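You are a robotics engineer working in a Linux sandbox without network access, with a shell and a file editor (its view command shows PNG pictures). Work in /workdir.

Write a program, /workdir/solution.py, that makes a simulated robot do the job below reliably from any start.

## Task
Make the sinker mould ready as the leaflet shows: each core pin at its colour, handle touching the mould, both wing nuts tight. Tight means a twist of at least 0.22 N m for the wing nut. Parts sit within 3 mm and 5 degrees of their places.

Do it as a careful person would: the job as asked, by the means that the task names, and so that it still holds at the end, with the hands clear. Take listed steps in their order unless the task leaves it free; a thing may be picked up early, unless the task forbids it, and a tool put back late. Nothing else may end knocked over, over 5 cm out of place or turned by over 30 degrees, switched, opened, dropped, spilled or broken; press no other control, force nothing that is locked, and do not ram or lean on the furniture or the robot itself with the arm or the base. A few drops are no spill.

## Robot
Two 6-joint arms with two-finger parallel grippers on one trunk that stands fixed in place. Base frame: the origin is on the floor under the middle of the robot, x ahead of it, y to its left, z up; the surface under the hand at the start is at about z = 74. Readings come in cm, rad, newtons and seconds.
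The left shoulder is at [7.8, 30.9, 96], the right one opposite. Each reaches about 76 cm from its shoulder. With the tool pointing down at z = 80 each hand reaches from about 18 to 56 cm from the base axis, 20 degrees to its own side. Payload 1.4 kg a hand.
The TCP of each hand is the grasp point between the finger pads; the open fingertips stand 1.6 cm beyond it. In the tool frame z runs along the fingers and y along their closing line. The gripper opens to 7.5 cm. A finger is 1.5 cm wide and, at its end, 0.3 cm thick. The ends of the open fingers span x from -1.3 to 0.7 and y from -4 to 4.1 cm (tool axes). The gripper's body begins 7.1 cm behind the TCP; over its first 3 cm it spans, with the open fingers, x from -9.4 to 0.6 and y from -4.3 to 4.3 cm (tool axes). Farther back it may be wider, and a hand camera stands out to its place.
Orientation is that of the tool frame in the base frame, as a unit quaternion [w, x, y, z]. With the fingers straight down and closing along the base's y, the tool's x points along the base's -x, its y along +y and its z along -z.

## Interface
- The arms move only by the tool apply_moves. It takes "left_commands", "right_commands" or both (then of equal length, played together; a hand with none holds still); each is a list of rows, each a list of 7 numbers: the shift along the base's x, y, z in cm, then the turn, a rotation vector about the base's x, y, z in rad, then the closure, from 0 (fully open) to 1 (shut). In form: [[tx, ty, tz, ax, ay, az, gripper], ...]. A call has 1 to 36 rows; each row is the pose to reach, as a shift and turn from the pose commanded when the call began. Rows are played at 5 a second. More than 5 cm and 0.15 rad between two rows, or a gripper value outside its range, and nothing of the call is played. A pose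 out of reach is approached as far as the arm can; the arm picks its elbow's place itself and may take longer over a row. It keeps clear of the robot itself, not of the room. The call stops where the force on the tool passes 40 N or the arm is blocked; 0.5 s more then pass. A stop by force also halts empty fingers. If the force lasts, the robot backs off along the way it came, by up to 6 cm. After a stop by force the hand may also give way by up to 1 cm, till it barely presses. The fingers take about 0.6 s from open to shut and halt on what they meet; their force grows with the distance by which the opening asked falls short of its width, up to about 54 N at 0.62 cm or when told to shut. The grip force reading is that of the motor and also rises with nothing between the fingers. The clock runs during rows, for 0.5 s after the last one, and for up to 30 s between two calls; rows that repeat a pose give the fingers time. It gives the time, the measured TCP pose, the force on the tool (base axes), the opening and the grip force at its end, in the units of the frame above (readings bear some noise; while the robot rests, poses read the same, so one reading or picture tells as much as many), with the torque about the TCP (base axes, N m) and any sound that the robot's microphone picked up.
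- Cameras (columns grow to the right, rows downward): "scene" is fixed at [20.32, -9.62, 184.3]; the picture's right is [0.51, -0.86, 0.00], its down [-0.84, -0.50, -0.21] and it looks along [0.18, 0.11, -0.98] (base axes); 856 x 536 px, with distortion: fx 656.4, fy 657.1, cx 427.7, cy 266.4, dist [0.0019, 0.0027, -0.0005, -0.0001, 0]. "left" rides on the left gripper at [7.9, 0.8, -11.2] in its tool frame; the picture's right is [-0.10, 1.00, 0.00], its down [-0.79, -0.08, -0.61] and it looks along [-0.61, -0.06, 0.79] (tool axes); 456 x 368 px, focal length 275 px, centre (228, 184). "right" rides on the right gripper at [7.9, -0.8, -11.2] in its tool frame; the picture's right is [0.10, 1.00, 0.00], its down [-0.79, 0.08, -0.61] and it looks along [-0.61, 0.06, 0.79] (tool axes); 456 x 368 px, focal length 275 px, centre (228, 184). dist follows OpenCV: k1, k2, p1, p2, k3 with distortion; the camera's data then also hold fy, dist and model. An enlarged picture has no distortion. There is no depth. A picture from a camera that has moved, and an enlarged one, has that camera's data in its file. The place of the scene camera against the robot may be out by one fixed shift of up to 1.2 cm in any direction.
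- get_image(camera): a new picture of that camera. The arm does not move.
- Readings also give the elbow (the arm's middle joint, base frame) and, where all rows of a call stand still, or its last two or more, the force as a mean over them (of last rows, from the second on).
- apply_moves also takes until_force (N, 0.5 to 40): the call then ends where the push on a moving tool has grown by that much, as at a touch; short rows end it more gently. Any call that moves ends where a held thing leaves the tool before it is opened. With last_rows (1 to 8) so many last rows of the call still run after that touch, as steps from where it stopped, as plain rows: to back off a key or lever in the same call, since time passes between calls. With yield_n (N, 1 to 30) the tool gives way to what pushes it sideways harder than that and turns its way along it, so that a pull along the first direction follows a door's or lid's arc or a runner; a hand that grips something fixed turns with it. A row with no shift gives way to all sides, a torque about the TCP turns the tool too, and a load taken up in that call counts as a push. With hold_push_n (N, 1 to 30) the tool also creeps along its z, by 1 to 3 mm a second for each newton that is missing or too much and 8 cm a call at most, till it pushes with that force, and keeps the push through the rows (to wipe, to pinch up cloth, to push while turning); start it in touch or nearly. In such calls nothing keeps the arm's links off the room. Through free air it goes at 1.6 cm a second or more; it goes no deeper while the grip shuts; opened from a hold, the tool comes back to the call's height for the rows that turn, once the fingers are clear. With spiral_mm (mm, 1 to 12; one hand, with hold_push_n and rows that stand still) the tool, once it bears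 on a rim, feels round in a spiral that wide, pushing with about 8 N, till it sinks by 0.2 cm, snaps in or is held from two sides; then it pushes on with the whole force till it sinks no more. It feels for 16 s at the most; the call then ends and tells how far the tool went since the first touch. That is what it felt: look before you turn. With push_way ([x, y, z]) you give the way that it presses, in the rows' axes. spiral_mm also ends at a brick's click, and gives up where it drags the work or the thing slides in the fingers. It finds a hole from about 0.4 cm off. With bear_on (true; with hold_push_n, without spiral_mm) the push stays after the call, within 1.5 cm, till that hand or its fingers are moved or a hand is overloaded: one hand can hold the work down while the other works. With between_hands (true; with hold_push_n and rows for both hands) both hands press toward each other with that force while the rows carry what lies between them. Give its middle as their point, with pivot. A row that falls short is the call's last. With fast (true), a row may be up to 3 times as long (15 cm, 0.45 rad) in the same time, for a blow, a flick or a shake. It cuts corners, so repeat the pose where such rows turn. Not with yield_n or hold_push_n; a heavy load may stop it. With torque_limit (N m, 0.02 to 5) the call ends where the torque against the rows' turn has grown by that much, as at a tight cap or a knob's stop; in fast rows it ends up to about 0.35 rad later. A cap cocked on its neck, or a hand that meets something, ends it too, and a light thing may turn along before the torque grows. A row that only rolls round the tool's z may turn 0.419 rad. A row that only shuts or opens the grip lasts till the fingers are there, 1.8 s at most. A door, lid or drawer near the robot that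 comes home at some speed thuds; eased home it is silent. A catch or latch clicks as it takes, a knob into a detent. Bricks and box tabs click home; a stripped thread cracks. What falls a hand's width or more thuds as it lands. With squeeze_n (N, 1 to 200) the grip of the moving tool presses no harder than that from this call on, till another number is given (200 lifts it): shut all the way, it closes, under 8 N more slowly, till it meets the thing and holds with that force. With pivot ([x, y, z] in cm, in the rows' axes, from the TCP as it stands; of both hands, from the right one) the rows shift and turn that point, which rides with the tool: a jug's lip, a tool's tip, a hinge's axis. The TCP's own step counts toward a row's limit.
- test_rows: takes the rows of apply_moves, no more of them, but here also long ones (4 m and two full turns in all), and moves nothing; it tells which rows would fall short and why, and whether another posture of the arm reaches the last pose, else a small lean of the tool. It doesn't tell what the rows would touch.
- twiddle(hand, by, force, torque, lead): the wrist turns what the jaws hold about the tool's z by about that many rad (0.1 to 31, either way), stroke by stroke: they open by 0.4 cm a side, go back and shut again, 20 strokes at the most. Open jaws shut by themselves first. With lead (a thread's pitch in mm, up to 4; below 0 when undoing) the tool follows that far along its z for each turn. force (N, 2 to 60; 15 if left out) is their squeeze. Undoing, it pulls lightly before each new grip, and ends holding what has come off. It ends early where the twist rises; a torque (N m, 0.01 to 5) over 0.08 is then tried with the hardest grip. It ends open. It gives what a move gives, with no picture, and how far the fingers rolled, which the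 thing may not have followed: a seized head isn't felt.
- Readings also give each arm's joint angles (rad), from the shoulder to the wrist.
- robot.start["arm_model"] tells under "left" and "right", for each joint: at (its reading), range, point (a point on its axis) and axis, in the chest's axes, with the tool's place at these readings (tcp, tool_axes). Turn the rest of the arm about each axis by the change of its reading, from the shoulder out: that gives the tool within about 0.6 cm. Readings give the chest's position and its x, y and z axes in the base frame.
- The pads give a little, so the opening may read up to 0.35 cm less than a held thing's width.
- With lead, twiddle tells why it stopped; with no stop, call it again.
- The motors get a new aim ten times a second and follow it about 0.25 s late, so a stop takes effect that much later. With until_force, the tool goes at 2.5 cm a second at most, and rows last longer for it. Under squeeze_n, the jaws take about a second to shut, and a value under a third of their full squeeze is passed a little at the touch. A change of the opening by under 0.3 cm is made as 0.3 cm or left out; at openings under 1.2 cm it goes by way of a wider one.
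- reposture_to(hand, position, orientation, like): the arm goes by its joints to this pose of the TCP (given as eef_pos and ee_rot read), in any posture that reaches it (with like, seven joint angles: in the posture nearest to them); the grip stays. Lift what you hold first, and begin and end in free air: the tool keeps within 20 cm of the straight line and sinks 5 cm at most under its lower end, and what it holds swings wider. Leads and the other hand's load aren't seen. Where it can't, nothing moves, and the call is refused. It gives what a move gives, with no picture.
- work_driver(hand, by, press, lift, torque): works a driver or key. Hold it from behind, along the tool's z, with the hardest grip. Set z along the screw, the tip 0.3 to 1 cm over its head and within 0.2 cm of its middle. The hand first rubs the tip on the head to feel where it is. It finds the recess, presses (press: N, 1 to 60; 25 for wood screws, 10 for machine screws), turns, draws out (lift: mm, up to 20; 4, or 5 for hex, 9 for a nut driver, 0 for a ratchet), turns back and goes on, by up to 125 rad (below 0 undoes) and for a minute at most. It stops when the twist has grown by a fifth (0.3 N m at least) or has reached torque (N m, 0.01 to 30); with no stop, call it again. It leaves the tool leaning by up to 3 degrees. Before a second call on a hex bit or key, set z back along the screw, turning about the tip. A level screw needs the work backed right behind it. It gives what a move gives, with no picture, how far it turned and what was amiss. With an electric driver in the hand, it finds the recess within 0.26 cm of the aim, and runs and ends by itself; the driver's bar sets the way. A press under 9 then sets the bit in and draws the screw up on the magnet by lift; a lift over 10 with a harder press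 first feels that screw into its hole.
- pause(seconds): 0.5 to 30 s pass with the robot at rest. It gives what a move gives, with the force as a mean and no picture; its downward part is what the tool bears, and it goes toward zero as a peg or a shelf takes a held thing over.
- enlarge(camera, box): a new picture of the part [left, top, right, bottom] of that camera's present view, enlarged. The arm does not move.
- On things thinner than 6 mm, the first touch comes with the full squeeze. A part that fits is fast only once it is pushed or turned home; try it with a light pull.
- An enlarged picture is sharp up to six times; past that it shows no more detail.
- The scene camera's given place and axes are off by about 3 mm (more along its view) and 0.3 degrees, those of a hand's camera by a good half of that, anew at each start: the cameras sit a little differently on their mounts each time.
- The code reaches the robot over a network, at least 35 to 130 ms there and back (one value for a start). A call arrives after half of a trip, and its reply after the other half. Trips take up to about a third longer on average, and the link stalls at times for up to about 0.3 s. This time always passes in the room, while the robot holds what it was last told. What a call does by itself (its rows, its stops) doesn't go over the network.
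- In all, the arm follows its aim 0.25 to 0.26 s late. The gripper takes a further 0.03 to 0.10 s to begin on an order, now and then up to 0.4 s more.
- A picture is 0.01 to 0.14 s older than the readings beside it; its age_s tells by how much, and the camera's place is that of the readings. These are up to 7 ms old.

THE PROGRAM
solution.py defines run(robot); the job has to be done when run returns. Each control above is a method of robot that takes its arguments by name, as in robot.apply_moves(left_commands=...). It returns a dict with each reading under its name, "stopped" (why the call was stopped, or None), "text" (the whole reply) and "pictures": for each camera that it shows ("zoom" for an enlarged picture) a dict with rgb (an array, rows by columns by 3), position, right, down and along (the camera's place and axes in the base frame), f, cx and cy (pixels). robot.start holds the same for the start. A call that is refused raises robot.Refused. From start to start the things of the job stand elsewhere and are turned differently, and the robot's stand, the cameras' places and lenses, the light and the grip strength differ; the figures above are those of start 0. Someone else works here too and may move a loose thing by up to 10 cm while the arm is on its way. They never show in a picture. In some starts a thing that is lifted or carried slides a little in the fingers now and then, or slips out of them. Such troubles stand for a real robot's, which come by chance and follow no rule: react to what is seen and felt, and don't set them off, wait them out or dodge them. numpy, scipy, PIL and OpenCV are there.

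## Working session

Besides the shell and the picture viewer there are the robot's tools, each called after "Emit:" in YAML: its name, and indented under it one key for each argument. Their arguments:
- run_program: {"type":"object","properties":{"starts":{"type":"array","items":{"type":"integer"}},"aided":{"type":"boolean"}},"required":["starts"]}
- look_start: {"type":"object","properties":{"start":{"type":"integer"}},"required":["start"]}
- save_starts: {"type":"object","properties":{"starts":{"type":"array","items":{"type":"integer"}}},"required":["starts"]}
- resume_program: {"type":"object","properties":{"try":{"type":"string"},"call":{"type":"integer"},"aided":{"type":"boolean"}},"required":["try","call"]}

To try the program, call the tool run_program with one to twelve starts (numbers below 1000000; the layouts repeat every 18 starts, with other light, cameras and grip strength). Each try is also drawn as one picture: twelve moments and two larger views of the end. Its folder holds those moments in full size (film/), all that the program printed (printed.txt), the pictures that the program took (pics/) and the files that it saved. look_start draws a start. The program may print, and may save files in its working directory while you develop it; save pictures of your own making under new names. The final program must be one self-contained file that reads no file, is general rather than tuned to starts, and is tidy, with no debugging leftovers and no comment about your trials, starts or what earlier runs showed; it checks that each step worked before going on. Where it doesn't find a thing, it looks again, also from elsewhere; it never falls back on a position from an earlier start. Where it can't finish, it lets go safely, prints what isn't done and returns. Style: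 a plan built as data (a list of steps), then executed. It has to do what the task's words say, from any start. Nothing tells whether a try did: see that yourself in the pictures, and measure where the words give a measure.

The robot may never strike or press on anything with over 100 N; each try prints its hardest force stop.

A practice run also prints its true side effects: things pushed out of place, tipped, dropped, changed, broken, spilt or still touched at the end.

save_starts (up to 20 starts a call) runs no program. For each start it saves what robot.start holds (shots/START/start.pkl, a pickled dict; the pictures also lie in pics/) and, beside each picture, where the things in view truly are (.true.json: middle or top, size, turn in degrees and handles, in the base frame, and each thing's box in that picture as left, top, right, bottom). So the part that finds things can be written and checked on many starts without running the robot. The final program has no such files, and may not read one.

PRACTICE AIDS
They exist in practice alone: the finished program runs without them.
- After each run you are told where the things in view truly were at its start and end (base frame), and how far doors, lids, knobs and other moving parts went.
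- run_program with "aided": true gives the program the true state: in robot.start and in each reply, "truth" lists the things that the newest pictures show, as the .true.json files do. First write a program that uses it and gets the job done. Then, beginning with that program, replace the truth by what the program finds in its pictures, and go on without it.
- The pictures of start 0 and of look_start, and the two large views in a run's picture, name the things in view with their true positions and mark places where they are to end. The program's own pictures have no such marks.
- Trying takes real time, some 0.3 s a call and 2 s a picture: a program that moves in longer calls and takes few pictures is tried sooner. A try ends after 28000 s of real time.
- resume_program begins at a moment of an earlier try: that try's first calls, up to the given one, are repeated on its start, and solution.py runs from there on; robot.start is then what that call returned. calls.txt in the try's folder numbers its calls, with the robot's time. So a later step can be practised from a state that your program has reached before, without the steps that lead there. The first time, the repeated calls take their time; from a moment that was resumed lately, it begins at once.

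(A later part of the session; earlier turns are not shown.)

Emit:
run_program:
  starts: [146,147,148,149,150,151,152,153,154,193]
  aided: true

```text
start 146: the program ran to its end; ended at 2129 s after 1549 calls; force stops 0; side effects: none; picture: runs/048_start146/film.png
truly, at the start (base frame, cm): sinker mould middle [49.4, -6.0, 77.1], turned -94.0 degrees; blue core pin middle [50.8, 29.3, 76.8], turned -89.0 degrees; red core pin middle [50.7, 32.9, 76.8], turned -89.0 degrees; yellow core pin middle [50.7, 36.5, 76.8], turned -89.0 degrees; red core pin middle [51.0, 18.5, 76.8], turned -89.0 degrees; blue core pin middle [50.9, 25.7, 76.8], turned -89.0 degrees; yellow core pin middle [51.0, 22.1, 76.8], turned -89.0 degrees; brass dowel middle [59.3, 31.6, 76.6], turned 91.0 degrees; brass dowel middle [37.8, 8.3, 75.4], turned -82.0 degrees; mould top middle [53.6, -36.1, 76.9], turned -79.0 degrees; thick washer middle [42.8, -28.0, 76.1], turned 101.0 degrees; thick washer middle [43.8, -32.9, 76.1], turned 101.0 degrees; wing nut middle [45.1, -39.8, 76.2], turned -79.0 degrees; wing nut middle [41.7, -49.1, 75.3], turned 164.0 degrees; clamp board middle [49.2, -37.0, 75.2], turned -79.0 degrees; pin board middle [52.1, 27.5, 75.5], turned -89.0 degrees
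truly, at the end (base frame, cm): sinker mould middle [49.5, -6.0, 77.1], turned -96.0 degrees; blue core pin middle [49.9, -10.6, 77.0], turned -96.0 degrees; red core pin middle [50.3, -7.6, 77.0], turned -96.0 degrees; yellow core pin middle [49.7, -13.6, 77.0], turned -96.0 degrees; red core pin middle [50.9, -1.7, 77.0], turned -95.0 degrees; blue core pin middle [51.2, 1.3, 77.0], turned -95.0 degrees; yellow core pin middle [50.6, -4.6, 77.0], turned -96.0 degrees; brass dowel middle [52.2, -16.2, 76.8], turned 37.0 degrees; brass dowel middle [54.3, 3.3, 76.8], turned -53.0 degrees; mould top middle [51.7, -6.2, 77.7], turned -96.0 degrees; thick washer middle [52.2, 5.1, 78.6], turned 143.0 degrees; thick washer middle [49.9, -17.6, 78.6], turned 160.0 degrees; wing nut middle [52.2, 5.2, 79.8], turned 7.0 degrees; wing nut middle [49.9, -17.5, 79.8], turned -23.0 degrees; clamp board middle [49.5, -37.1, 75.2], turned -79.0 degrees; pin board middle [52.1, 27.5, 75.5], turned -89.0 degrees
calls 1549 real 1444 s cpu 117
[1549 1444s] The mould is ready.

start 147: the program ran to its end; ended at 970 s after 680 calls; force stops 0; side effects: none; picture: runs/048_start147/film.png
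truly, at the start (base frame, cm): sinker mould middle [44.0, -5.6, 77.1], turned -92.0 degrees; blue core pin middle [47.9, 30.2, 76.8], turned -95.0 degrees; red core pin middle [48.3, 33.8, 76.8], turned -95.0 degrees; yellow core pin middle [48.6, 37.4, 76.8], turned -95.0 degrees; red core pin middle [46.9, 19.5, 76.8], turned -95.0 degrees; blue core pin middle [47.6, 26.6, 76.8], turned -95.0 degrees; yellow core pin middle [47.3, 23.0, 76.8], turned -95.0 degrees; brass dowel middle [56.6, 31.6, 76.6], turned 85.0 degrees; brass dowel middle [60.7, 5.6, 75.4], turned 153.0 degrees; mould top middle [58.2, -38.5, 76.9], turned -99.0 degrees; thick washer middle [50.9, -27.2, 76.1], turned 81.0 degrees; thick washer middle [50.1, -32.1, 76.1], turned 81.0 degrees; wing nut middle [36.3, -36.3, 75.0], turned -153.0 degrees; wing nut middle [45.7, -51.4, 75.3], turned 81.0 degrees; pin board middle [49.1, 28.3, 75.5], turned -95.0 degrees; clamp board middle [53.7, -37.8, 75.2], turned -99.0 degrees
truly, at the end (base frame, cm): sinker mould middle [44.0, -5.6, 77.1], turned -92.0 degrees; blue core pin middle [35.6, 17.0, 74.7], turned -101.0 degrees; red core pin middle [44.9, -7.2, 77.0], turned -92.0 degrees; yellow core pin middle [48.6, 37.4, 76.8], turned -95.0 degrees; red core pin middle [45.1, -1.2, 77.0], turned -92.0 degrees; blue core pin middle [45.3, 1.8, 77.0], turned -93.0 degrees; yellow core pin middle [45.0, -4.2, 77.0], turned -92.0 degrees; brass dowel middle [48.1, 4.0, 76.8], turned 77.0 degrees; brass dowel middle [47.3, -15.6, 76.8], turned -104.0 degrees; mould top middle [58.2, -38.5, 76.9], turned -99.0 degrees; thick washer middle [51.0, -27.2, 76.1], turned 78.0 degrees; thick washer middle [50.1, -32.1, 76.1], turned 81.0 degrees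; wing nut middle [36.3, -36.3, 75.0], turned -153.0 degrees; wing nut middle [45.7, -51.4, 75.3], turned 81.0 degrees; clamp board middle [53.7, -37.8, 75.2], turned -99.0 degrees; pin board middle [49.1, 28.3, 75.5], turned -95.0 degrees
calls 680 real 955 s cpu 226
[680 955s] Not done: blue pin in groove 5; yellow pin in groove 6; top within reach; top on the mould; clamp board in its place; left washer on its st

start 148: the program ran to its end; ended at 880 s after 552 calls; force stops 0; side effects: none; picture: runs/048_start148/film.png
truly, at the start (base frame, cm): sinker mould middle [44.4, -5.5, 77.1], turned -99.0 degrees; blue core pin middle [46.9, 25.6, 76.8], turned -87.0 degrees; red core pin middle [46.7, 29.2, 76.8], turned -87.0 degrees; yellow core pin middle [46.5, 32.8, 76.8], turned -87.0 degrees; red core pin middle [47.5, 14.8, 76.8], turned -87.0 degrees; blue core pin middle [47.1, 22.0, 76.8], turned -87.0 degrees; yellow core pin middle [47.3, 18.4, 76.8], turned -87.0 degrees; brass dowel middle [55.3, 28.3, 76.6], turned 93.0 degrees; brass dowel middle [40.8, 12.1, 76.6], turned -24.0 degrees; mould top middle [57.9, -39.8, 76.9], turned -93.0 degrees; thick washer middle [49.5, -29.2, 76.1], turned 87.0 degrees; thick washer middle [49.2, -34.2, 76.1], turned 87.0 degrees; wing nut middle [39.5, -38.7, 75.0], turned 76.0 degrees; wing nut middle [50.1, -49.3, 76.2], turned 41.0 degrees; pin board middle [48.3, 23.9, 75.5], turned -87.0 degrees; clamp board middle [53.4, -39.5, 75.2], turned -93.0 degrees
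truly, at the end (base frame, cm): sinker mould middle [44.4, -5.5, 77.1], turned -99.0 degrees; blue core pin middle [46.9, 25.6, 76.8], turned -87.0 degrees; red core pin middle [46.7, 29.2, 76.8], turned -87.0 degrees; yellow core pin middle [46.5, 32.8, 76.8], turned -87.0 degrees; red core pin middle [47.5, 14.8, 76.8], turned -87.0 degrees; blue core pin middle [47.1, 22.0, 76.8], turned -87.0 degrees; yellow core pin middle [47.3, 18.4, 76.8], turned -87.0 degrees; brass dowel middle [32.9, -0.2, 74.5], turned 44.0 degrees; brass dowel middle [49.5, 3.7, 76.8], turned -3.0 degrees; mould top middle [57.9, -39.8, 76.9], turned -93.0 degrees; thick washer middle [49.5, -29.2, 76.1], turned 87.0 degrees; thick washer middle [49.2, -34.2, 76.1], turned 87.0 degrees; wing nut middle [39.5, -38.7, 75.0], turned 76.0 degrees; wing nut middle [50.1, -49.3, 76.2], turned 41.0 degrees; clamp board middle [53.4, -39.5, 75.2], turned -93.0 degrees; pin board middle [48.3, 23.9, 75.5], turned -87.0 degrees
calls 552 real 1038 s cpu 372
[552 1038s] Not done: right dowel in its hole; mould within reach for the pins; blue pin in groove 1; red pin in groove 2; yellow pin in groove 3; red

start 149: the program ran to its end; ended at 728 s after 517 calls; force stops 0; side effects: none; picture: runs/048_start149/film.png
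truly, at the start (base frame, cm): sinker mould middle [46.5, -5.7, 77.1], turned -93.0 degrees; blue core pin middle [45.8, 29.0, 76.8], turned -88.0 degrees; red core pin middle [45.7, 32.6, 76.8], turned -88.0 degrees; yellow core pin middle [45.6, 36.2, 76.8], turned -88.0 degrees; red core pin middle [46.2, 18.2, 76.8], turned -88.0 degrees; blue core pin middle [45.9, 25.4, 76.8], turned -88.0 degrees; yellow core pin middle [46.1, 21.8, 76.8], turned -88.0 degrees; brass dowel middle [54.2, 31.5, 76.6], turned 92.0 degrees; brass dowel middle [38.2, 35.5, 76.6], turned -79.0 degrees; mould top middle [54.7, -35.9, 76.9], turned -90.0 degrees; thick washer middle [45.8, -25.9, 76.1], turned 90.0 degrees; thick washer middle [45.8, -30.9, 76.1], turned 90.0 degrees; wing nut middle [39.8, -38.6, 75.0], turned 47.0 degrees; wing nut middle [37.4, -47.9, 75.0], turned -33.0 degrees; pin board middle [47.2, 27.2, 75.5], turned -88.0 degrees; clamp board middle [50.2, -35.9, 75.2], turned -90.0 degrees
truly, at the end (base frame, cm): sinker mould middle [42.9, -5.2, 77.1], turned -97.0 degrees; blue core pin middle [44.7, 2.1, 77.0], turned -96.0 degrees; red core pin middle [44.3, -0.9, 77.0], turned -97.0 degrees; yellow core pin middle [45.6, 36.2, 76.8], turned -88.0 degrees; red core pin middle [45.9, 13.7, 74.7], turned -89.0 degrees; blue core pin middle [45.9, 25.5, 76.8], turned -89.0 degrees; yellow core pin middle [44.0, -3.8, 77.0], turned -97.0 degrees; brass dowel middle [47.7, 4.1, 76.8], turned 86.0 degrees; brass dowel middle [45.4, -15.4, 76.8], turned -175.0 degrees; mould top middle [54.7, -35.9, 76.9], turned -90.0 degrees; thick washer middle [45.8, -25.9, 76.1], turned 90.0 degrees; thick washer middle [45.8, -30.9, 76.1], turned 90.0 degrees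; wing nut middle [39.8, -38.6, 75.0], turned 47.0 degrees; wing nut middle [37.4, -47.9, 75.0], turned -33.0 degrees; clamp board middle [50.2, -35.9, 75.2], turned -90.0 degrees; pin board middle [47.2, 27.2, 75.5], turned -88.0 degrees
calls 517 real 641 s cpu 125
[517 641s] Not done: red pin in groove 4; blue pin in groove 5; yellow pin in groove 6; top within reach; top on the mould; clamp board in its place;

start 150: the program ran to its end; ended at 2306 s after 1722 calls; force stops 1, the hardest at 40 N; side effects: none; picture: runs/048_start150/film.png
truly, at the start (base frame, cm): sinker mould middle [52.8, 0.0, 77.1], turned -89.0 degrees; blue core pin middle [55.4, 32.2, 76.8], turned -87.0 degrees; red core pin middle [55.2, 35.8, 76.8], turned -87.0 degrees; yellow core pin middle [54.9, 39.4, 76.8], turned -87.0 degrees; red core pin middle [56.0, 21.4, 76.8], turned -87.0 degrees; blue core pin middle [55.6, 28.6, 76.8], turned -87.0 degrees; yellow core pin middle [55.8, 25.0, 76.8], turned -87.0 degrees; brass dowel middle [63.7, 34.9, 76.6], turned 93.0 degrees; brass dowel middle [45.0, 42.7, 75.4], turned 4.0 degrees; mould top middle [59.7, -32.3, 76.9], turned -82.0 degrees; thick washer middle [49.4, -23.5, 76.1], turned 98.0 degrees; thick washer middle [50.1, -28.5, 76.1], turned 98.0 degrees; wing nut middle [44.8, -33.5, 75.0], turned 52.0 degrees; wing nut middle [53.9, -38.4, 76.2], turned 130.0 degrees; clamp board middle [55.2, -32.9, 75.2], turned -82.0 degrees; pin board middle [56.8, 30.5, 75.5], turned -87.0 degrees
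truly, at the end (base frame, cm): sinker mould middle [53.0, 0.4, 77.1], turned -89.0 degrees; blue core pin middle [53.9, -4.0, 77.0], turned -89.0 degrees; red core pin middle [53.9, -1.0, 77.0], turned -89.0 degrees; yellow core pin middle [54.0, -7.0, 77.0], turned -89.0 degrees; red core pin middle [53.8, 4.9, 77.0], turned -89.0 degrees; blue core pin middle [53.7, 7.9, 77.0], turned -88.0 degrees; yellow core pin middle [53.8, 2.0, 77.0], turned -89.0 degrees; brass dowel middle [56.9, -9.3, 76.8], turned -77.0 degrees; mould top middle [55.1, 0.5, 77.7], turned -89.0 degrees; thick washer middle [54.7, -11.0, 78.6], turned 55.0 degrees; thick washer middle [54.2, 11.8, 78.6], turned 137.0 degrees; wing nut middle [54.8, -11.0, 79.8], turned 5.0 degrees; wing nut middle [54.3, 11.8, 79.8], turned -161.0 degrees; clamp board middle [55.2, -32.9, 75.2], turned -82.0 degrees; pin board middle [56.8, 29.9, 75.5], turned -85.0 degrees
calls 1722 real 1573 s cpu 130
[1722 1573s] The mould is ready.

start 151: the program ran to its end; ended at 594 s after 373 calls; force stops 0; side effects: none; picture: runs/048_start151/film.png
truly, at the start (base frame, cm): sinker mould middle [49.8, -0.6, 77.1], turned -83.0 degrees; blue core pin middle [57.3, 35.3, 76.8], turned -94.0 degrees; red core pin middle [57.5, 38.9, 76.8], turned -94.0 degrees; yellow core pin middle [57.8, 42.5, 76.8], turned -94.0 degrees; red core pin middle [56.6, 24.6, 76.8], turned -94.0 degrees; blue core pin middle [57.1, 31.7, 76.8], turned -94.0 degrees; yellow core pin middle [56.8, 28.2, 76.8], turned -94.0 degrees; brass dowel middle [65.9, 36.9, 76.6], turned 86.0 degrees; brass dowel middle [62.4, 45.1, 76.6], turned -152.0 degrees; mould top middle [61.6, -33.3, 76.9], turned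 -86.0 degrees; thick washer middle [51.9, -23.9, 76.1], turned 94.0 degrees; thick washer middle [52.3, -28.9, 76.1], turned 94.0 degrees; wing nut middle [42.9, -33.9, 75.0], turned -44.0 degrees; wing nut middle [51.7, -41.3, 76.2], turned 143.0 degrees; clamp board middle [57.1, -33.6, 75.2], turned -86.0 degrees; pin board middle [58.5, 33.4, 75.5], turned -94.0 degrees
truly, at the end (base frame, cm): sinker mould middle [43.7, -1.1, 77.1], turned -83.0 degrees; blue core pin middle [57.3, 35.3, 76.8], turned -94.0 degrees; red core pin middle [57.5, 38.9, 76.8], turned -94.0 degrees; yellow core pin middle [57.8, 42.5, 76.8], turned -94.0 degrees; red core pin middle [56.6, 24.6, 76.8], turned -94.0 degrees; blue core pin middle [57.1, 31.7, 76.8], turned -94.0 degrees; yellow core pin middle [56.8, 28.2, 76.8], turned -94.0 degrees; brass dowel middle [55.3, 13.8, 74.5], turned 65.0 degrees; brass dowel middle [46.1, 9.1, 76.8], turned 139.0 degrees; mould top middle [61.6, -33.3, 76.9], turned -86.0 degrees; thick washer middle [51.9, -23.9, 76.1], turned 94.0 degrees; thick washer middle [52.3, -28.9, 76.1], turned 94.0 degrees; wing nut middle [42.9, -33.9, 75.0], turned -44.0 degrees; wing nut middle [51.7, -41.3, 76.2], turned 143.0 degrees; clamp board middle [57.1, -33.6, 75.2], turned -86.0 degrees; pin board middle [58.5, 33.4, 75.5], turned -94.0 degrees
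calls 373 real 548 s cpu 104
[373 548s] Not done: right dowel in its hole; mould within reach for the pins; blue pin in groove 1; red pin in groove 2; yellow pin in groove 3; red

start 152: the program ran to its end; ended at 1741 s after 1093 calls; force stops 0; side effects: none; picture: runs/048_start152/film.png
truly, at the start (base frame, cm): sinker mould middle [54.5, 4.5, 77.1], turned -93.0 degrees; blue core pin middle [53.5, 39.1, 76.8], turned -88.0 degrees; red core pin middle [53.4, 42.7, 76.8], turned -88.0 degrees; yellow core pin middle [53.3, 46.3, 76.8], turned -88.0 degrees; red core pin middle [53.8, 28.3, 76.8], turned -88.0 degrees; blue core pin middle [53.6, 35.5, 76.8], turned -88.0 degrees; yellow core pin middle [53.7, 31.9, 76.8], turned -88.0 degrees; brass dowel middle [61.9, 41.6, 76.6], turned 92.0 degrees; brass dowel middle [64.6, 9.2, 75.4], turned -52.0 degrees; mould top middle [56.1, -27.7, 76.9], turned -65.0 degrees; thick washer middle [43.7, -22.5, 76.1], turned 115.0 degrees; thick washer middle [45.9, -27.0, 76.1], turned 115.0 degrees; wing nut middle [47.5, -32.9, 76.2], turned -54.0 degrees; wing nut middle [52.3, -47.3, 74.8], turned -170.0 degrees; clamp board middle [52.1, -29.6, 75.2], turned -65.0 degrees; pin board middle [54.9, 37.4, 75.5], turned -88.0 degrees
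truly, at the end (base frame, cm): sinker mould middle [43.4, 4.8, 77.1], turned -93.0 degrees; blue core pin middle [44.6, 12.3, 77.0], turned -93.0 degrees; red core pin middle [44.5, 9.3, 77.0], turned -93.0 degrees; yellow core pin middle [43.9, -2.7, 77.0], turned -93.0 degrees; red core pin middle [44.2, 3.3, 77.0], turned -93.0 degrees; blue core pin middle [44.1, 0.3, 77.0], turned -93.0 degrees; yellow core pin middle [44.3, 6.3, 77.0], turned -92.0 degrees; brass dowel middle [47.5, 14.5, 76.8], turned 76.0 degrees; brass dowel middle [46.6, -5.1, 76.8], turned 9.0 degrees; mould top middle [37.8, 2.6, 76.7], turned -93.0 degrees; thick washer middle [43.7, -22.5, 76.1], turned 115.0 degrees; thick washer middle [45.9, -27.0, 76.1], turned 115.0 degrees; wing nut middle [47.5, -32.9, 76.2], turned -54.0 degrees; wing nut middle [52.3, -47.3, 74.8], turned -170.0 degrees; pin board middle [54.8, 37.4, 75.5], turned -88.0 degrees; clamp board middle [52.1, -29.6, 75.2], turned -65.0 degrees
calls 1093 real 1406 s cpu 409
[1093 1406s] Not done: top on the mould; clamp board in its place; left washer on its stud; right washer on its stud; left nut on its stud; right nut

start 153: the program ran to its end; ended at 2641 s after 1893 calls; force stops 0; side effects: none; picture: runs/048_start153/film.png
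truly, at the start (base frame, cm): sinker mould middle [50.7, -3.3, 77.1], turned -88.0 degrees; blue core pin middle [52.1, 29.1, 76.8], turned -94.0 degrees; red core pin middle [52.3, 32.7, 76.8], turned -94.0 degrees; yellow core pin middle [52.6, 36.3, 76.8], turned -94.0 degrees; red core pin middle [51.4, 18.4, 76.8], turned -94.0 degrees; blue core pin middle [51.8, 25.5, 76.8], turned -94.0 degrees; yellow core pin middle [51.6, 21.9, 76.8], turned -94.0 degrees; brass dowel middle [60.7, 30.8, 76.6], turned 86.0 degrees; brass dowel middle [40.3, 14.3, 75.4], turned -152.0 degrees; mould top middle [54.9, -34.0, 76.9], turned -87.0 degrees; thick washer middle [45.4, -24.5, 76.1], turned 93.0 degrees; thick washer middle [45.7, -29.5, 76.1], turned 93.0 degrees; wing nut middle [46.1, -36.5, 76.2], turned -87.0 degrees; wing nut middle [48.2, -55.2, 75.0], turned 15.0 degrees; clamp board middle [50.4, -34.2, 75.2], turned -87.0 degrees; pin board middle [53.3, 27.2, 75.5], turned -94.0 degrees
truly, at the end (base frame, cm): sinker mould middle [50.8, -3.1, 77.1], turned -89.0 degrees; blue core pin middle [51.4, 4.4, 77.0], turned -88.0 degrees; red core pin middle [51.5, 1.4, 77.0], turned -89.0 degrees; yellow core pin middle [51.8, -10.5, 77.0], turned -89.0 degrees; red core pin middle [51.7, -4.6, 77.0], turned 91.0 degrees; blue core pin middle [51.7, -7.6, 77.0], turned -89.0 degrees; yellow core pin middle [51.6, -1.6, 77.0], turned -89.0 degrees; brass dowel middle [54.3, 6.8, 76.8], turned 35.0 degrees; brass dowel middle [54.7, -12.8, 76.8], turned 148.0 degrees; mould top middle [53.0, -3.0, 77.7], turned -89.0 degrees; thick washer middle [52.0, 8.3, 78.6], turned 135.0 degrees; thick washer middle [52.5, -14.5, 78.6], turned 136.0 degrees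; wing nut middle [52.5, -14.5, 79.8], turned -13.0 degrees; wing nut middle [52.1, 8.3, 79.8], turned 14.0 degrees; clamp board middle [50.4, -34.2, 75.2], turned -87.0 degrees; pin board middle [53.3, 27.2, 75.5], turned -94.0 degrees
calls 1893 real 1865 s cpu 231
[1893 1865s] The mould is ready.

start 154: the program ran to its end; ended at 1365 s after 1063 calls; force stops 0; side effects: none; picture: runs/048_start154/film.png
truly, at the start (base frame, cm): sinker mould middle [49.2, -5.2, 77.1], turned -92.0 degrees; blue core pin middle [51.0, 27.3, 76.8], turned -79.0 degrees; red core pin middle [50.3, 30.8, 76.8], turned -79.0 degrees; yellow core pin middle [49.6, 34.3, 76.8], turned -79.0 degrees; red core pin middle [53.1, 16.7, 76.8], turned -79.0 degrees; blue core pin middle [51.7, 23.7, 76.8], turned -79.0 degrees; yellow core pin middle [52.4, 20.2, 76.8], turned -79.0 degrees; brass dowel middle [58.9, 31.1, 76.6], turned 101.0 degrees; brass dowel middle [48.4, 13.0, 76.6], turned 48.0 degrees; mould top middle [57.5, -36.0, 76.9], turned -94.0 degrees; thick washer middle [49.3, -25.4, 76.1], turned 86.0 degrees; thick washer middle [48.9, -30.4, 76.1], turned 86.0 degrees; wing nut middle [39.6, -35.8, 75.0], turned 131.0 degrees; wing nut middle [40.4, -53.5, 75.0], turned 77.0 degrees; pin board middle [52.6, 25.8, 75.5], turned -79.0 degrees; clamp board middle [53.0, -35.7, 75.2], turned -94.0 degrees
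truly, at the end (base frame, cm): sinker mould middle [44.7, -5.0, 77.1], turned -92.0 degrees; blue core pin middle [45.5, -9.6, 77.0], turned 88.0 degrees; red core pin middle [45.6, -6.5, 77.0], turned -92.0 degrees; yellow core pin middle [45.7, -3.6, 77.0], turned -92.0 degrees; red core pin middle [45.8, -0.6, 77.0], turned -91.0 degrees; blue core pin middle [45.9, 2.4, 77.0], turned -92.0 degrees; yellow core pin middle [45.3, -12.6, 77.0], turned 88.0 degrees; brass dowel middle [48.8, 4.6, 76.8], turned 44.0 degrees; brass dowel middle [48.1, -14.9, 76.8], turned 120.0 degrees; mould top middle [52.4, -17.9, 76.2], turned -102.0 degrees; thick washer middle [49.5, -30.3, 76.4], turned 68.0 degrees; wing nut middle [39.6, -35.8, 75.0], turned 131.0 degrees; wing nut middle [40.4, -53.5, 75.0], turned 77.0 degrees; clamp board middle [53.0, -35.7, 75.2], turned -94.0 degrees; pin board middle [52.6, 25.8, 75.5], turned -79.0 degrees
calls 1063 real 1247 s cpu 283
[1063 1247s] Not done: top on the mould; clamp board in its place; left washer on its stud; right washer on its stud; left nut on its stud; right nut

start 193: the program ran to its end; ended at 2989 s after 2190 calls; force stops 0; side effects: none; picture: runs/048_start193/film.png
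truly, at the start (base frame, cm): sinker mould middle [61.6, -11.3, 77.1], turned -88.0 degrees; blue core pin middle [59.8, 21.9, 76.8], turned -89.0 degrees; red core pin middle [59.7, 25.5, 76.8], turned -89.0 degrees; yellow core pin middle [59.6, 29.1, 76.8], turned -89.0 degrees; red core pin middle [60.0, 11.1, 76.8], turned -89.0 degrees; blue core pin middle [59.8, 18.3, 76.8], turned -89.0 degrees; yellow core pin middle [59.9, 14.7, 76.8], turned -89.0 degrees; brass dowel middle [68.2, 24.3, 76.6], turned 91.0 degrees; brass dowel middle [47.3, 14.0, 75.4], turned -101.0 degrees; mould top middle [65.7, -42.8, 76.9], turned -91.0 degrees; thick washer middle [56.9, -32.6, 76.1], turned 89.0 degrees; thick washer middle [56.8, -37.6, 76.1], turned 89.0 degrees; wing nut middle [48.8, -41.7, 75.0], turned -166.0 degrees; wing nut middle [52.8, -55.3, 76.2], turned -88.0 degrees; clamp board middle [61.2, -42.7, 75.2], turned -91.0 degrees; pin board middle [61.1, 20.1, 75.5], turned -89.0 degrees
truly, at the end (base frame, cm): sinker mould middle [61.2, -10.8, 77.1], turned -95.0 degrees; blue core pin middle [61.7, -15.3, 77.0], turned -96.0 degrees; red core pin middle [62.5, -6.4, 77.0], turned -95.0 degrees; yellow core pin middle [62.3, -9.4, 77.0], turned -95.0 degrees; red core pin middle [62.0, -12.4, 77.0], turned -95.0 degrees; blue core pin middle [62.8, -3.4, 77.0], turned -95.0 degrees; yellow core pin middle [61.4, -18.3, 77.0], turned 85.0 degrees; brass dowel middle [64.1, -20.9, 76.8], turned -84.0 degrees; mould top middle [63.4, -11.0, 77.7], turned -95.0 degrees; thick washer middle [63.8, 0.5, 78.6], turned 115.0 degrees; thick washer middle [61.7, -22.3, 78.6], turned 29.0 degrees; wing nut middle [61.8, -22.3, 79.8], turned 166.0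 degrees; wing nut middle [63.7, 0.4, 79.8], turned -23.0 degrees; clamp board middle [59.6, -43.1, 75.2], turned -90.0 degrees
calls 2190 real 1948 s cpu 212
[2190 1948s] The mould is ready.
```

```bash
cd /workdir/dev; ls; wc -l p*.py x*.py; ./S 048 | grep -v UNSETT | head -150
```

```text
L
S
__pycache__
armerr.py
armfit.py
ba.py
build.py
ck.py
common.py
core.py
dbg.py
dv.py
e.py
ed.py
edges0.py
good_042.py
good_045.py
kin0.py
lib0.py
lib1.py
mont.py
nutx.py
p00_head.py
p10_geom.py
p20_arm.py
p30_vision.py
p40_shapes.py
p50_cell.py
p60_find.py
p70_parts.py
p80_work.py
p90_hands.py
p92_nuts.py
p93_slide.py
p95_job.py
pc.py
pl.py
pm.py
r
rect.py
resume.txt
rp.py
st.py
st1.py
t.py
t1.py
t2.py
t20.py
t21.py
t22.py
t23.py
t24.py
t25.py
t26.py
t27.py
t28.py
t29.py
t3.py
t30.py
t31.py
t32.py
t33.py
t34.py
t35.py
t36.py
t37.py
t4.py
t5.py
t6.py
tops.pkl
tr.py
x1.py
x2.py
x3.py
x4.py
x5.py
x6.py
x7.py
xi.py
xr.py
xs.py
    17 p00_head.py
    88 p10_geom.py
    57 p20_arm.py
   253 p30_vision.py
   150 p40_shapes.py
   310 p50_cell.py
   222 p60_find.py
   270 p70_parts.py
   418 p80_work.py
   289 p90_hands.py
   110 p92_nuts.py
    91 p93_slide.py
   306 p95_job.py
    12 pc.py
     9 pl.py
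    47 pm.py
    13 x1.py
    28 x2.py
    25 x3.py
    30 x4.py
    26 x5.py
    18 x6.py
    11 x7.py
    17 xi.py
    61 xr.py
     7 xs.py
  2885 totalTraceback (most recent call last):
  File "/workdir/dev/./S", line 18, in <module>
    flush();w=x.split()[2:];out.append(f"{n}:{w[-1] if 'groove' in x else w[0][0]+w[1][0]+('T' if 'tight' in x else '')}")
                                                                          ~^^^
IndexError: list index out of range
```

```bash
cd /workdir/dev; cat p00_head.py p10_geom.py p20_arm.py p50_cell.py
```

```text
"""Makes the sinker mould ready as its leaflet shows: dowels, core pins, top, washers, wing nuts.

The hand cameras fit models of the things to their edges. The same fits correct the arms' joint readings, and
friction in the joints is met with short pulses. Lengths are in cm, angles in rad unless marked."""

import contextlib
import copy
import functools
import itertools
import math
from collections import Counter, namedtuple

import cv2
import numpy as np
from scipy.spatial import ConvexHull
from scipy.spatial.transform import Rotation

import math

import cv2
import numpy as np

# ---------------------------------------------------------------- geometry

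EX, EY, EZ = np.eye(3)
rad, deg = math.radians, math.degrees


def vec(*a):
    return np.array(a, float)


def norm(v):
    return float(np.linalg.norm(v))


def unit(v):
    v = np.asarray(v, float)
    return v / np.maximum(np.linalg.norm(v, axis=-1, keepdims=True), 1e-12)


def rot(v):
    """Rotation matrix of a rotation vector."""
    return cv2.Rodrigues(np.asarray(v, float))[0]


def rotvec(R):
    """Rotation vector of a rotation matrix."""
    w = vec(R[2, 1] - R[1, 2], R[0, 2] - R[2, 0], R[1, 0] - R[0, 1]) / 2
    s, c = norm(w), (np.trace(R[:3, :3]) - 1) / 2
    if c < -0.9:
        return cv2.Rodrigues(np.ascontiguousarray(R[:3, :3]))[0].ravel()
    return w * (math.atan2(s, c) / s if s > 1e-12 else 1.0)


def frame(p=(0, 0, 0), R=None):
    T = np.eye(4)
    T[:3, 3] = p
    if R is not None:
        T[:3, :3] = R[:3, :3]
    return T


def inv(T):
    return frame(-T[:3, :3].T @ T[:3, 3], T[:3, :3].T)


def apply(T, P):
    return np.asarray(P, float) @ T[:3, :3].T + T[:3, 3]


def flat(x, y, z, yaw):
    return frame((x, y, z), rot(EZ * yaw))


def yaw_of(T):
    return math.atan2(T[1, 0], T[0, 0])


def tilt_of(T):
    return math.acos(np.clip(T[2, 2], -1, 1))


def wrap(a, period=2 * math.pi):
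    return (a + period / 2) % period - period / 2


def shifted(T, by):
    return frame(T[:3, 3] + by, T)


def nudge(T, d):
    """T shifted by d[:3] and turned by d[3:] about its own origin, both in the outer frame's axes."""
    return frame(T[:3, 3] + d[:3], rot(d[3:]) @ T[:3, :3])


def gap(A, B):
    """The nudge that takes B to A."""
    return np.r_[A[:3, 3] - B[:3, 3], rotvec(A[:3, :3] @ B[:3, :3].T)]


def turn_between(a, b):
    """Smallest rotation that takes direction a to direction b."""
    w = np.cross(a, b)
    return rot(unit(w) * math.atan2(norm(w), float(np.dot(a, b))))
# ---------------------------------------------------------------- arm kinematics

DOWN = np.diag([-1.0, 1.0, -1.0])
SIDE = {'left': 1, 'right': -1}
UPPER, FORE, WRIST, TOOL = 26.4, vec(24.5, 0, 6), 7.4, vec(4.4, 0, 16.63)


def shoulder(hand):
    return vec(6, 30 * SIDE[hand], 96)


def forward(hand, q):
    """Tool frame and the six joint axes (point, direction) for joint angles q."""
    p, R, axes = shoulder(hand), np.eye(3), []
    links = ((vec(0, 0, 0), EZ), (vec(2, 0, 0), EY), (UPPER * EZ, EY), (FORE, EY), (-WRIST * EZ, EX), (vec(0, 0, 0), -EZ))
    for angle, (link, axis) in zip(q, links):
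        p = p + R @ link
        axes.append((p, R @ axis))
        R = R @ rot(axis * angle)
    R = R @ DOWN
    return frame(p + R @ TOOL, R), axes


def inverse(hand, T):
    """Joint angles for a tool frame, and the stretch of the arm in cm (51.6 when straight)."""
    W = T[:3, 3] - T[:3, :3] @ TOOL - shoulder(hand)
    swing = math.atan2(W[1], W[0])
    Q = rot(-EZ * swing) @ T[:3, :3]
    pitch, side = math.atan2(Q[0, 2], -Q[2, 2]), math.asin(np.clip(Q[1, 2], -1, 1))
    r, h = math.hypot(W[0], W[1]) - 2 - WRIST * math.sin(pitch), W[2] + WRIST * math.cos(pitch)
    span, fore = math.hypot(r, h), norm(FORE)
    up = math.atan2(h, r) + math.acos(np.clip((UPPER ** 2 + span ** 2 - fore ** 2) / (2 * UPPER * span), -1, 1))
    rise = math.atan2(h - UPPER * math.sin(up), r - UPPER * math.cos(up)) - math.atan2(FORE[2], FORE[0])
    Q = (rot(-EY * pitch) @ rot(EX * side) @ DOWN).T @ Q
    q2 = math.pi / 2 - up
    return vec(swing, q2, -rise - q2, rise - pitch, side, math.atan2(Q[1, 0], Q[0, 0])), span


def jacobian(hand, q):
    T, axes = forward(hand, q)
    return np.array([np.r_[np.cross(a, T[:3, 3] - p), a] for p, a in axes]).T


def gravity(hand, q, payload):
    """Rough torques of the arm's weight on the joints, in N m."""
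    T, axes = forward(hand, q)
    p = [point for point, _ in axes]
    masses = (((p[1] + p[2]) / 2, 1.2, 1), ((p[2] + p[3]) / 2, 1.0, 2), ((p[3] + p[4]) / 2, 0.45, 3), (p[4], 0.35, 4),
              (apply(T, (-4.4, 0, -10)), 0.75, 5), (T[:3, 3], payload, 5))
    moments = [sum(m * (at - point) for at, m, link in masses if link >= j) for j, point in enumerate(p)]
    return np.array([0.0981 * (m[0] * a[1] - m[1] * a[0]) for m, (_, a) in zip(moments, axes)])


def posed(hand, x, y, z, heading=0.0, lean=0.0, roll=0.0):
    """A tool frame from a place (y counts to the hand's own side) and three angles in degrees."""
    s = SIDE[hand]
    return frame((x, s * y, z), rot(EZ * rad(s * heading)) @ rot(-EY * rad(lean)) @ rot(EZ * rad(s * roll)) @ DOWN)
# ---------------------------------------------------------------- arms and their calibration

LOWEST = np.radians([-100, -60, -70, -130, -80, -114])
HIGHEST = np.radians([100, 100, 80, -8, 80, 114])
SPARE = rad(3.5)
STIFFNESS = vec(80, 80, 80, 10, 10, 10)
FRICTION = np.radians([0.9, 1.75, 1.0, 0.72, 0.85, 0.68])
PULSE_GAIN = vec(1.0, 0.9, 0.65, 0.62, 0.65, 0.61)
PULSE_SCATTER = np.radians([0.08, 0.15, 0.2, 0.12, 0.07, 0.08])
BACKLASH = np.radians([0.15, 0.04, 0, 0.08, 0.15, 0.18])
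SAG = np.radians([0, 0.07, 0.2, 0.4, 0, 0])
WANDER = rad(0.06)
JAWS, HEAVY = 7.5, 0.2


class Trouble(Exception):
    """A step did not come off."""


class Stopped(Trouble):
    """The robot ended a move early."""


class Belief:
    """A Kalman filter over the errors of both arms and the places of the fixtures."""

    def __init__(self):
        self.x, self.P = np.zeros(0), np.zeros((0, 0))

    def add(self, values, sigma):
        n = len(self.x)
        self.x, self.P = np.r_[self.x, values], np.pad(self.P, (0, len(values)))
        self.P[n:, n:] = np.diag(np.square(sigma))
        return slice(n, len(self.x))

    def fade(self, part, keep, sigma):
        self.x[part] *= keep
        self.P[part] *= keep
        self.P[:, part] *= keep
        self.loosen(part, sigma * math.sqrt(1 - keep ** 2))

    def loosen(self, part, sigma):
        self.P[part, part] += np.eye(part.stop - part.start) * np.square(sigma)

    def update(self, model, fitted):
        """model() gives where a thing should appear and how that moves with the state; fitted is where it did."""
        soften = np.linalg.inv(np.eye(6) + fitted.information @ spread_of(0.012, 0.04))
        H, pull, before = soften @ fitted.information, soften @ fitted.pull, self.x.copy()
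        for _ in range(3):
            T, A = model()
            gain = self.P @ A.T @ np.linalg.inv(np.eye(6) + H @ A @ self.P @ A.T)
            self.x = before + gain @ (H @ (gap(fitted.T, T) + A @ (self.x - before)) + pull)
        P = self.P - gain @ H @ A @ self.P
        self.P = (P + P.T) / 2


def carried(offset):
    """Takes the nudge of a frame to that of a frame fixed to it at this offset."""
    A = np.eye(6)
    A[:3, 3:] = np.cross(np.eye(3), offset).T
    return A


def turned_by(R):
    return np.kron(np.eye(2), R[:3, :3])


class Arm:
    def __init__(self, robot, belief, hand):
        self.robot, self.belief, self.hand = robot, belief, hand
        self.offset = belief.add(np.zeros(6), np.full(6, rad(2.2)))
        self.sag = belief.add(SAG, 0.4 * SAG + 1e-6)
        self.local = belief.add(np.zeros(6), np.full(6, WANDER))
        self.mount = belief.add(np.zeros(6), [0.18] * 3 + [rad(0.3)] * 3)
        self.closure, self.payload, self.slack = 0.0, 0.0, np.zeros(6)
        self.threshold, self.drag = np.array([FRICTION, FRICTION]), 0.7 * np.array([FRICTION, FRICTION])
        self.q = self.aim = None
        self.read(robot.start)
        picture = robot.start['pictures'][hand]
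        U, _, V = np.linalg.svd(np.array([picture['right'], picture['down'], picture['along']]).T)
        self.lens = inv(forward(hand, self.q)[0]) @ frame(picture['position'], U @ V)

    # What the readings say.

    def read(self, reply):
        hand, s = self.hand, SIDE[self.hand]
        j, (w, x, y, z) = reply[hand + '_joint angles'], reply[hand + '_ee_rot']
        q = vec(-s * j[0], j[1], j[3] - math.pi / 2, j[4] - math.pi / 2, s * (j[5] - math.pi / 2), -s * j[6])
        T = frame(reply[hand + '_eef_pos'], Rotation.from_quat([x, y, z, w]).as_matrix())
        J, weight = jacobian(hand, q), 1 / np.repeat([0.005, 0.0008], 3) ** 2
        q = q + np.linalg.solve(J.T @ (J * weight[:, None]) + np.eye(6) / 0.0004 ** 2, J.T @ (weight * gap(T, forward(hand, q)[0])))
        if self.q is not None:
            step = q - self.q
            self.slack = np.clip(self.slack - step, -BACKLASH, BACKLASH)
            self.belief.fade(self.local, math.exp(-math.sqrt(norm(step) / 0.2)), WANDER)
            self.belief.loosen(self.offset, rad(0.02) * math.sqrt(norm(step)))
        self.q, self.width, self.load = q, reply[hand + '_gripper_width'], gravity(hand, q, self.payload)
        self.force, self.torque, self.reply = vec(*reply[hand + '_force']), vec(*reply[hand + '_wrist_torque']), reply
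        return reply

    def error(self, load=None):
        x = self.belief.x
        return x[self.offset] + x[self.sag] * (self.load if load is None else load) + x[self.local]

    def tool(self):
        """Where the tool truly is."""
        return forward(self.hand, self.q + self.error() + self.slack)[0]

    def joints_for(self, T):
        """The joint readings at which the tool truly is at T."""
        q = inverse(self.hand, T)[0]
        return q - self.error(gravity(self.hand, q, self.payload))

    def eye(self):
        """The camera in the tool frame."""
        return nudge(self.lens, self.belief.x[self.mount])

    def camera(self):
        return self.tool() @ self.eye()

    def camera_slope(self):
        """The camera's frame, and its nudge for a change of the belief."""
        tool, A = self.tool(), np.zeros((6, len(self.belief.x)))
        camera = tool @ self.eye()
        J = carried(camera[:3, 3] - tool[:3, 3]) @ jacobian(self.hand, self.q + self.error())
        A[:, self.offset], A[:, self.sag], A[:, self.local], A[:, self.mount] = J, J * self.load, J, turned_by(tool)
        return camera, A

    # Pictures.

    def picture(self):
        self.wide = View(self.robot.get_image(camera=self.hand)['pictures'][self.hand], self.camera())
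        return self.wide

    def zoom(self, at, size):
        """An enlarged picture that spans size cm round a point."""
        view = self.wide.moved(self.camera())
        half = view.size * np.clip(size * view.f / norm(at - view.camera[:3, 3]) / view.size[1], 1 / 6, 0.8) / 2
        middle = np.clip(view.project(at), half, view.size - half)
        reply = self.robot.enlarge(camera=self.hand, box=[int(round(v)) for v in (*(middle - half), *(middle + half))])
        return View(reply['pictures']['zoom'], self.camera())

    def gripper(self):
        return make_gripper(round(self.width, 2)), self.tool()

    def check_mount(self, view):
        """Corrects the camera's place on the hand from where the fingers show."""
        shape, eye = self.gripper()[0], self.eye()
        view = view.moved(eye)

        def model():
            A = np.zeros((6, len(self.belief.x)))
            A[:, self.mount] = -carried(-eye[:3, 3])
            return eye @ inv(self.eye()), A

        A = model()[1]
        fitted = fit([view], shape, np.eye(4), A @ self.belief.P @ A.T + spread_of(0.02, 0.05), start=slide(view, shape, np.eye(4), 8)[0])
        if fitted.quality > 0.6:
            self.belief.update(model, fitted._replace(information=fitted.information / 4, pull=fitted.pull / 4))

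    # Motion.

    def offset_for(self, force, torque=(0, 0, 0), q=None):
        """How far the joints are aimed past their places for the tool to exert a force (N) and a torque (N m)."""
        return jacobian(self.hand, self.q if q is None else q).T @ np.r_[np.asarray(force) / 100, torque] / STIFFNESS

    def holding(self, q):
        """The aim that leaves the joints at rest at q."""
        return q + self.offset_for(EZ * 9.81 * self.payload, q=q) if self.payload else q

    def order(self, control, **arguments):
        try:
            return self.read(control(**arguments))
        except self.robot.Refused as refusal:
            raise Trouble('the robot refused a move: %s' % refusal) from None

    def resync(self):
        """Sets the robot's commanded pose, which can't be read, to a known one. The hand must be in free air."""
        aim = np.clip(self.holding(self.q), LOWEST, HIGHEST)
        T = forward(self.hand, aim)[0]
        x, y, z, w = Rotation.from_matrix(T[:3, :3]).as_quat()
        self.order(self.robot.reposture_to, hand=self.hand, position=T[:3, 3].tolist(), orientation=[w, x, y, z])
        self.aim = aim

    def aim_here(self):
        """Takes the strain off the joints."""
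        self.play([self.holding(self.q)])

    def spaced(self, path, shift, turn):
        """The joint angles that follow the path's first, with more put between where a step is longer than so."""
        steps = []
        for a, b in zip(path, path[1:]):
            way = gap(forward(self.hand, b)[0], forward(self.hand, a)[0])
            n = int(max(norm(way[:3]) / shift, norm(way[3:]) / turn, abs(b - a).max() / turn)) + 1
            steps += [a + (b - a) * (i + 1) / n for i in range(n)]
        return steps

    def play(self, aims, **options):
        """Plays joint aims as rows. After a stop the commanded pose is taken to be where the arm is."""
        aims = np.clip(aims, LOWEST - SPARE, HIGHEST + SPARE)
        aims = self.spaced([self.aim, *aims], *((4.5, 0.14) if options else (14, 0.42)))
        for first in range(0, len(aims), 36):
            origin, part = forward(self.hand, self.aim)[0], aims[first:first + 36]
            rows = [[*gap(forward(self.hand, aim)[0], origin).tolist(), float(self.closure)] for aim in part]
            reply = self.order(self.robot.apply_moves, **{self.hand + '_commands': rows}, fast=not options, **options)
            self.aim = self.q if reply['stopped'] else part[-1]
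            if reply['stopped']:
                raise Stopped(reply['stopped'])
            if 'out of reach' in reply['text']:
                self.resync()
                raise Stopped('the %s arm fell short of its pose' % self.hand)

    def follow(self, path, free=True, **options):
        """Goes through joint angles, leading each joint by its friction, which it learns while it is free."""
        aims, last = [], self.q
        for q in path:
            pace = np.clip((q - last) / rad(0.25), -1, 1)
            way = (pace > 0).astype(int)
            aims.append(self.holding(q) + pace * self.drag[way, range(6)])
            last = q
        self.play(aims + [aims[-1]] * 2 + [self.holding(last)], **options)
        if free:
            self.drag[way, range(6)] += 0.3 * pace * np.clip(last - self.q, -rad(0.6), rad(0.6))
            self.drag = np.clip(self.drag, 0, 1.5 * FRICTION)

    def line_to(self, T, pace=1.2, free=True):
        """A straight move of the tool."""
        start = self.tool()
        way = gap(T, start)
        n = int(max(norm(way[:3]) / pace, norm(way[3:]) / (0.05 * pace))) + 1
        self.follow([self.joints_for(nudge(start, way * (i + 1) / n)) for i in range(n)], free)

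    def swing_to(self, *frames):
        """A move by the joints through these tool frames, slower with a heavy thing."""
        pace = 0.5 if self.payload > HEAVY else 1.0
        path = [self.q] + self.spaced([self.q] + [self.joints_for(T) for T in frames], 3.5 * pace, 0.13 * pace)
        self.follow(path[1:-1] + [0.3 * path[-2] + 0.7 * path[-1], path[-1]])

    def pulse(self, step):
        """Makes the joints slip by small steps, and learns how much of a push that takes."""
        before, moving, way = self.q, abs(step) > 1e-6, (step > 0).astype(int)
        push = np.sign(step) * (self.threshold[way, range(6)] + np.minimum(abs(step) / PULSE_GAIN, abs(step) + rad(0.8)))
        self.play([self.holding(before) + push * moving] * 2 + [self.holding(before + step)])
        short = np.clip((step - (self.q - before)) * np.sign(step), -rad(0.4), rad(0.4))
        self.threshold[way, range(6)] += 0.35 * short * moving
        self.threshold = np.clip(self.threshold, 0.45 * FRICTION, 1.6 * FRICTION)

    def descent(self, point):
        """The way a point of the tool goes when the shoulder alone lowers the arm."""
        tool, axes = forward(self.hand, self.q + self.error())
        return unit(np.cross(axes[1][1], apply(tool, point) - axes[1][0]))

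    def settle(self, T, point=(0, 0, 0), across=0.1, along=0.2, turn=1.5, way=EZ, tries=8):
        """Pulses till a point of the tool is where T puts it, within tolerances across and along a way (cm) and in
        its turn (degrees). Tells how many pulses that took."""
        scale = np.diag(1 / np.r_[across, across, along, np.ones(3) * np.radians(turn)])
        scale[:3, :3] = scale[:3, :3] @ turn_between(way, EZ * np.sign(way[2]))
        for attempt in range(tries + 1):
            tool = self.tool()
            miss = scale @ np.r_[apply(T, point) - apply(tool, point), gap(T, tool)[3:]]
            if max(norm(miss[:2]), abs(miss[2:]).max()) < 1 or attempt == tries:
                return attempt
            J = scale @ carried(tool[:3, :3] @ vec(*point)) @ jacobian(self.hand, self.q + self.error())
            size, options = (J ** 2).sum(0), []
            for use in itertools.product((0, 1), repeat=6):
                K = J * use
                step = np.linalg.solve(K.T @ K + np.diag(0.002 * size + 100), K.T @ miss)
                scatter = size @ (use * (PULSE_SCATTER + 0.1 * abs(step)) ** 2)
                options.append((norm(miss - K @ step) ** 2 + scatter + 1e3 * (not any(use)), step))
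            step = min(options, key=lambda option: option[0])[1]
            self.pulse(step + (np.sign(step) * BACKLASH + self.slack) * (abs(step) > 1e-6))

    def feel(self, force, sweep=0.0):
        """Bears down lightly (N), while the wrist wiggles round by up to sweep degrees."""
        base, push = self.holding(self.q), self.offset_for(-EZ * force)
        aims = [base + push * t + vec(0, self.drag[1, 1], 0, 0, 0, 0) for t in (0.3, 0.6, 1, 1)]
        for k in range(30 if sweep else 0):
            way = vec(0, 0, 0, math.cos(k * math.pi / 3), math.sin(k * math.pi / 3), 0)
            swing = way * rad(sweep) * min(1, k / 12) + np.clip(3 * way, -1, 1) * self.drag.mean(0)
            aims.append(aims[3] + swing * min(1, (30 - k) / 14))
        self.play(aims + [aims[3]] * 2)

    def haul(self, way):
        """A level move against an unknown load, with a force that grows for as long as the tool lags."""
        start, ahead, force, gone = self.tool(), unit(way), 0.0, 0.0
        for _ in range(int(norm(way)) + 12):
            if gone > norm(way) - 0.4 or force > 28:
                break
            goal = min(gone + 1.2, norm(way))
            q = self.joints_for(shifted(start, goal * ahead))
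            aim = q + self.offset_for(force * ahead, q=q) + np.clip((q - self.q) / rad(0.25), -1, 1) * self.drag.mean(0)
            self.play([self.aim + (aim - self.aim) * t for t in (0.35, 0.7, 1, 1)])
            gone = ahead @ gap(self.tool(), start)[:3]
            force += 3 * (goal - gone)
        self.play([(self.aim + self.q) / 2, self.q])

    def push(self, force, torque=(0, 0, 0)):
        """Builds up a force (N) and a torque (N m) with the tool."""
        base, push = self.holding(self.q), self.offset_for(force, torque)
        base = base + np.sign(push) * self.drag.mean(0) * (abs(push) > rad(0.1))
        self.play([base + push * t for t in (0.2, 0.4, 0.6, 0.8, 1, 1, 1)])

    def rock(self, sway):
        """Adds a force (N) to and fro to that which the tool exerts, to ease what friction holds."""
        base = self.aim
        self.play([base + self.offset_for(sway * way) for way in (0.5, 1, 1, -1, -1) + (1, 1, -1, -1) * 4] + [base] * 2)

    def grip(self, width):
        self.closure = float(np.clip(1 - width / JAWS, 0, 1))
        self.play([self.aim] * 3)
```

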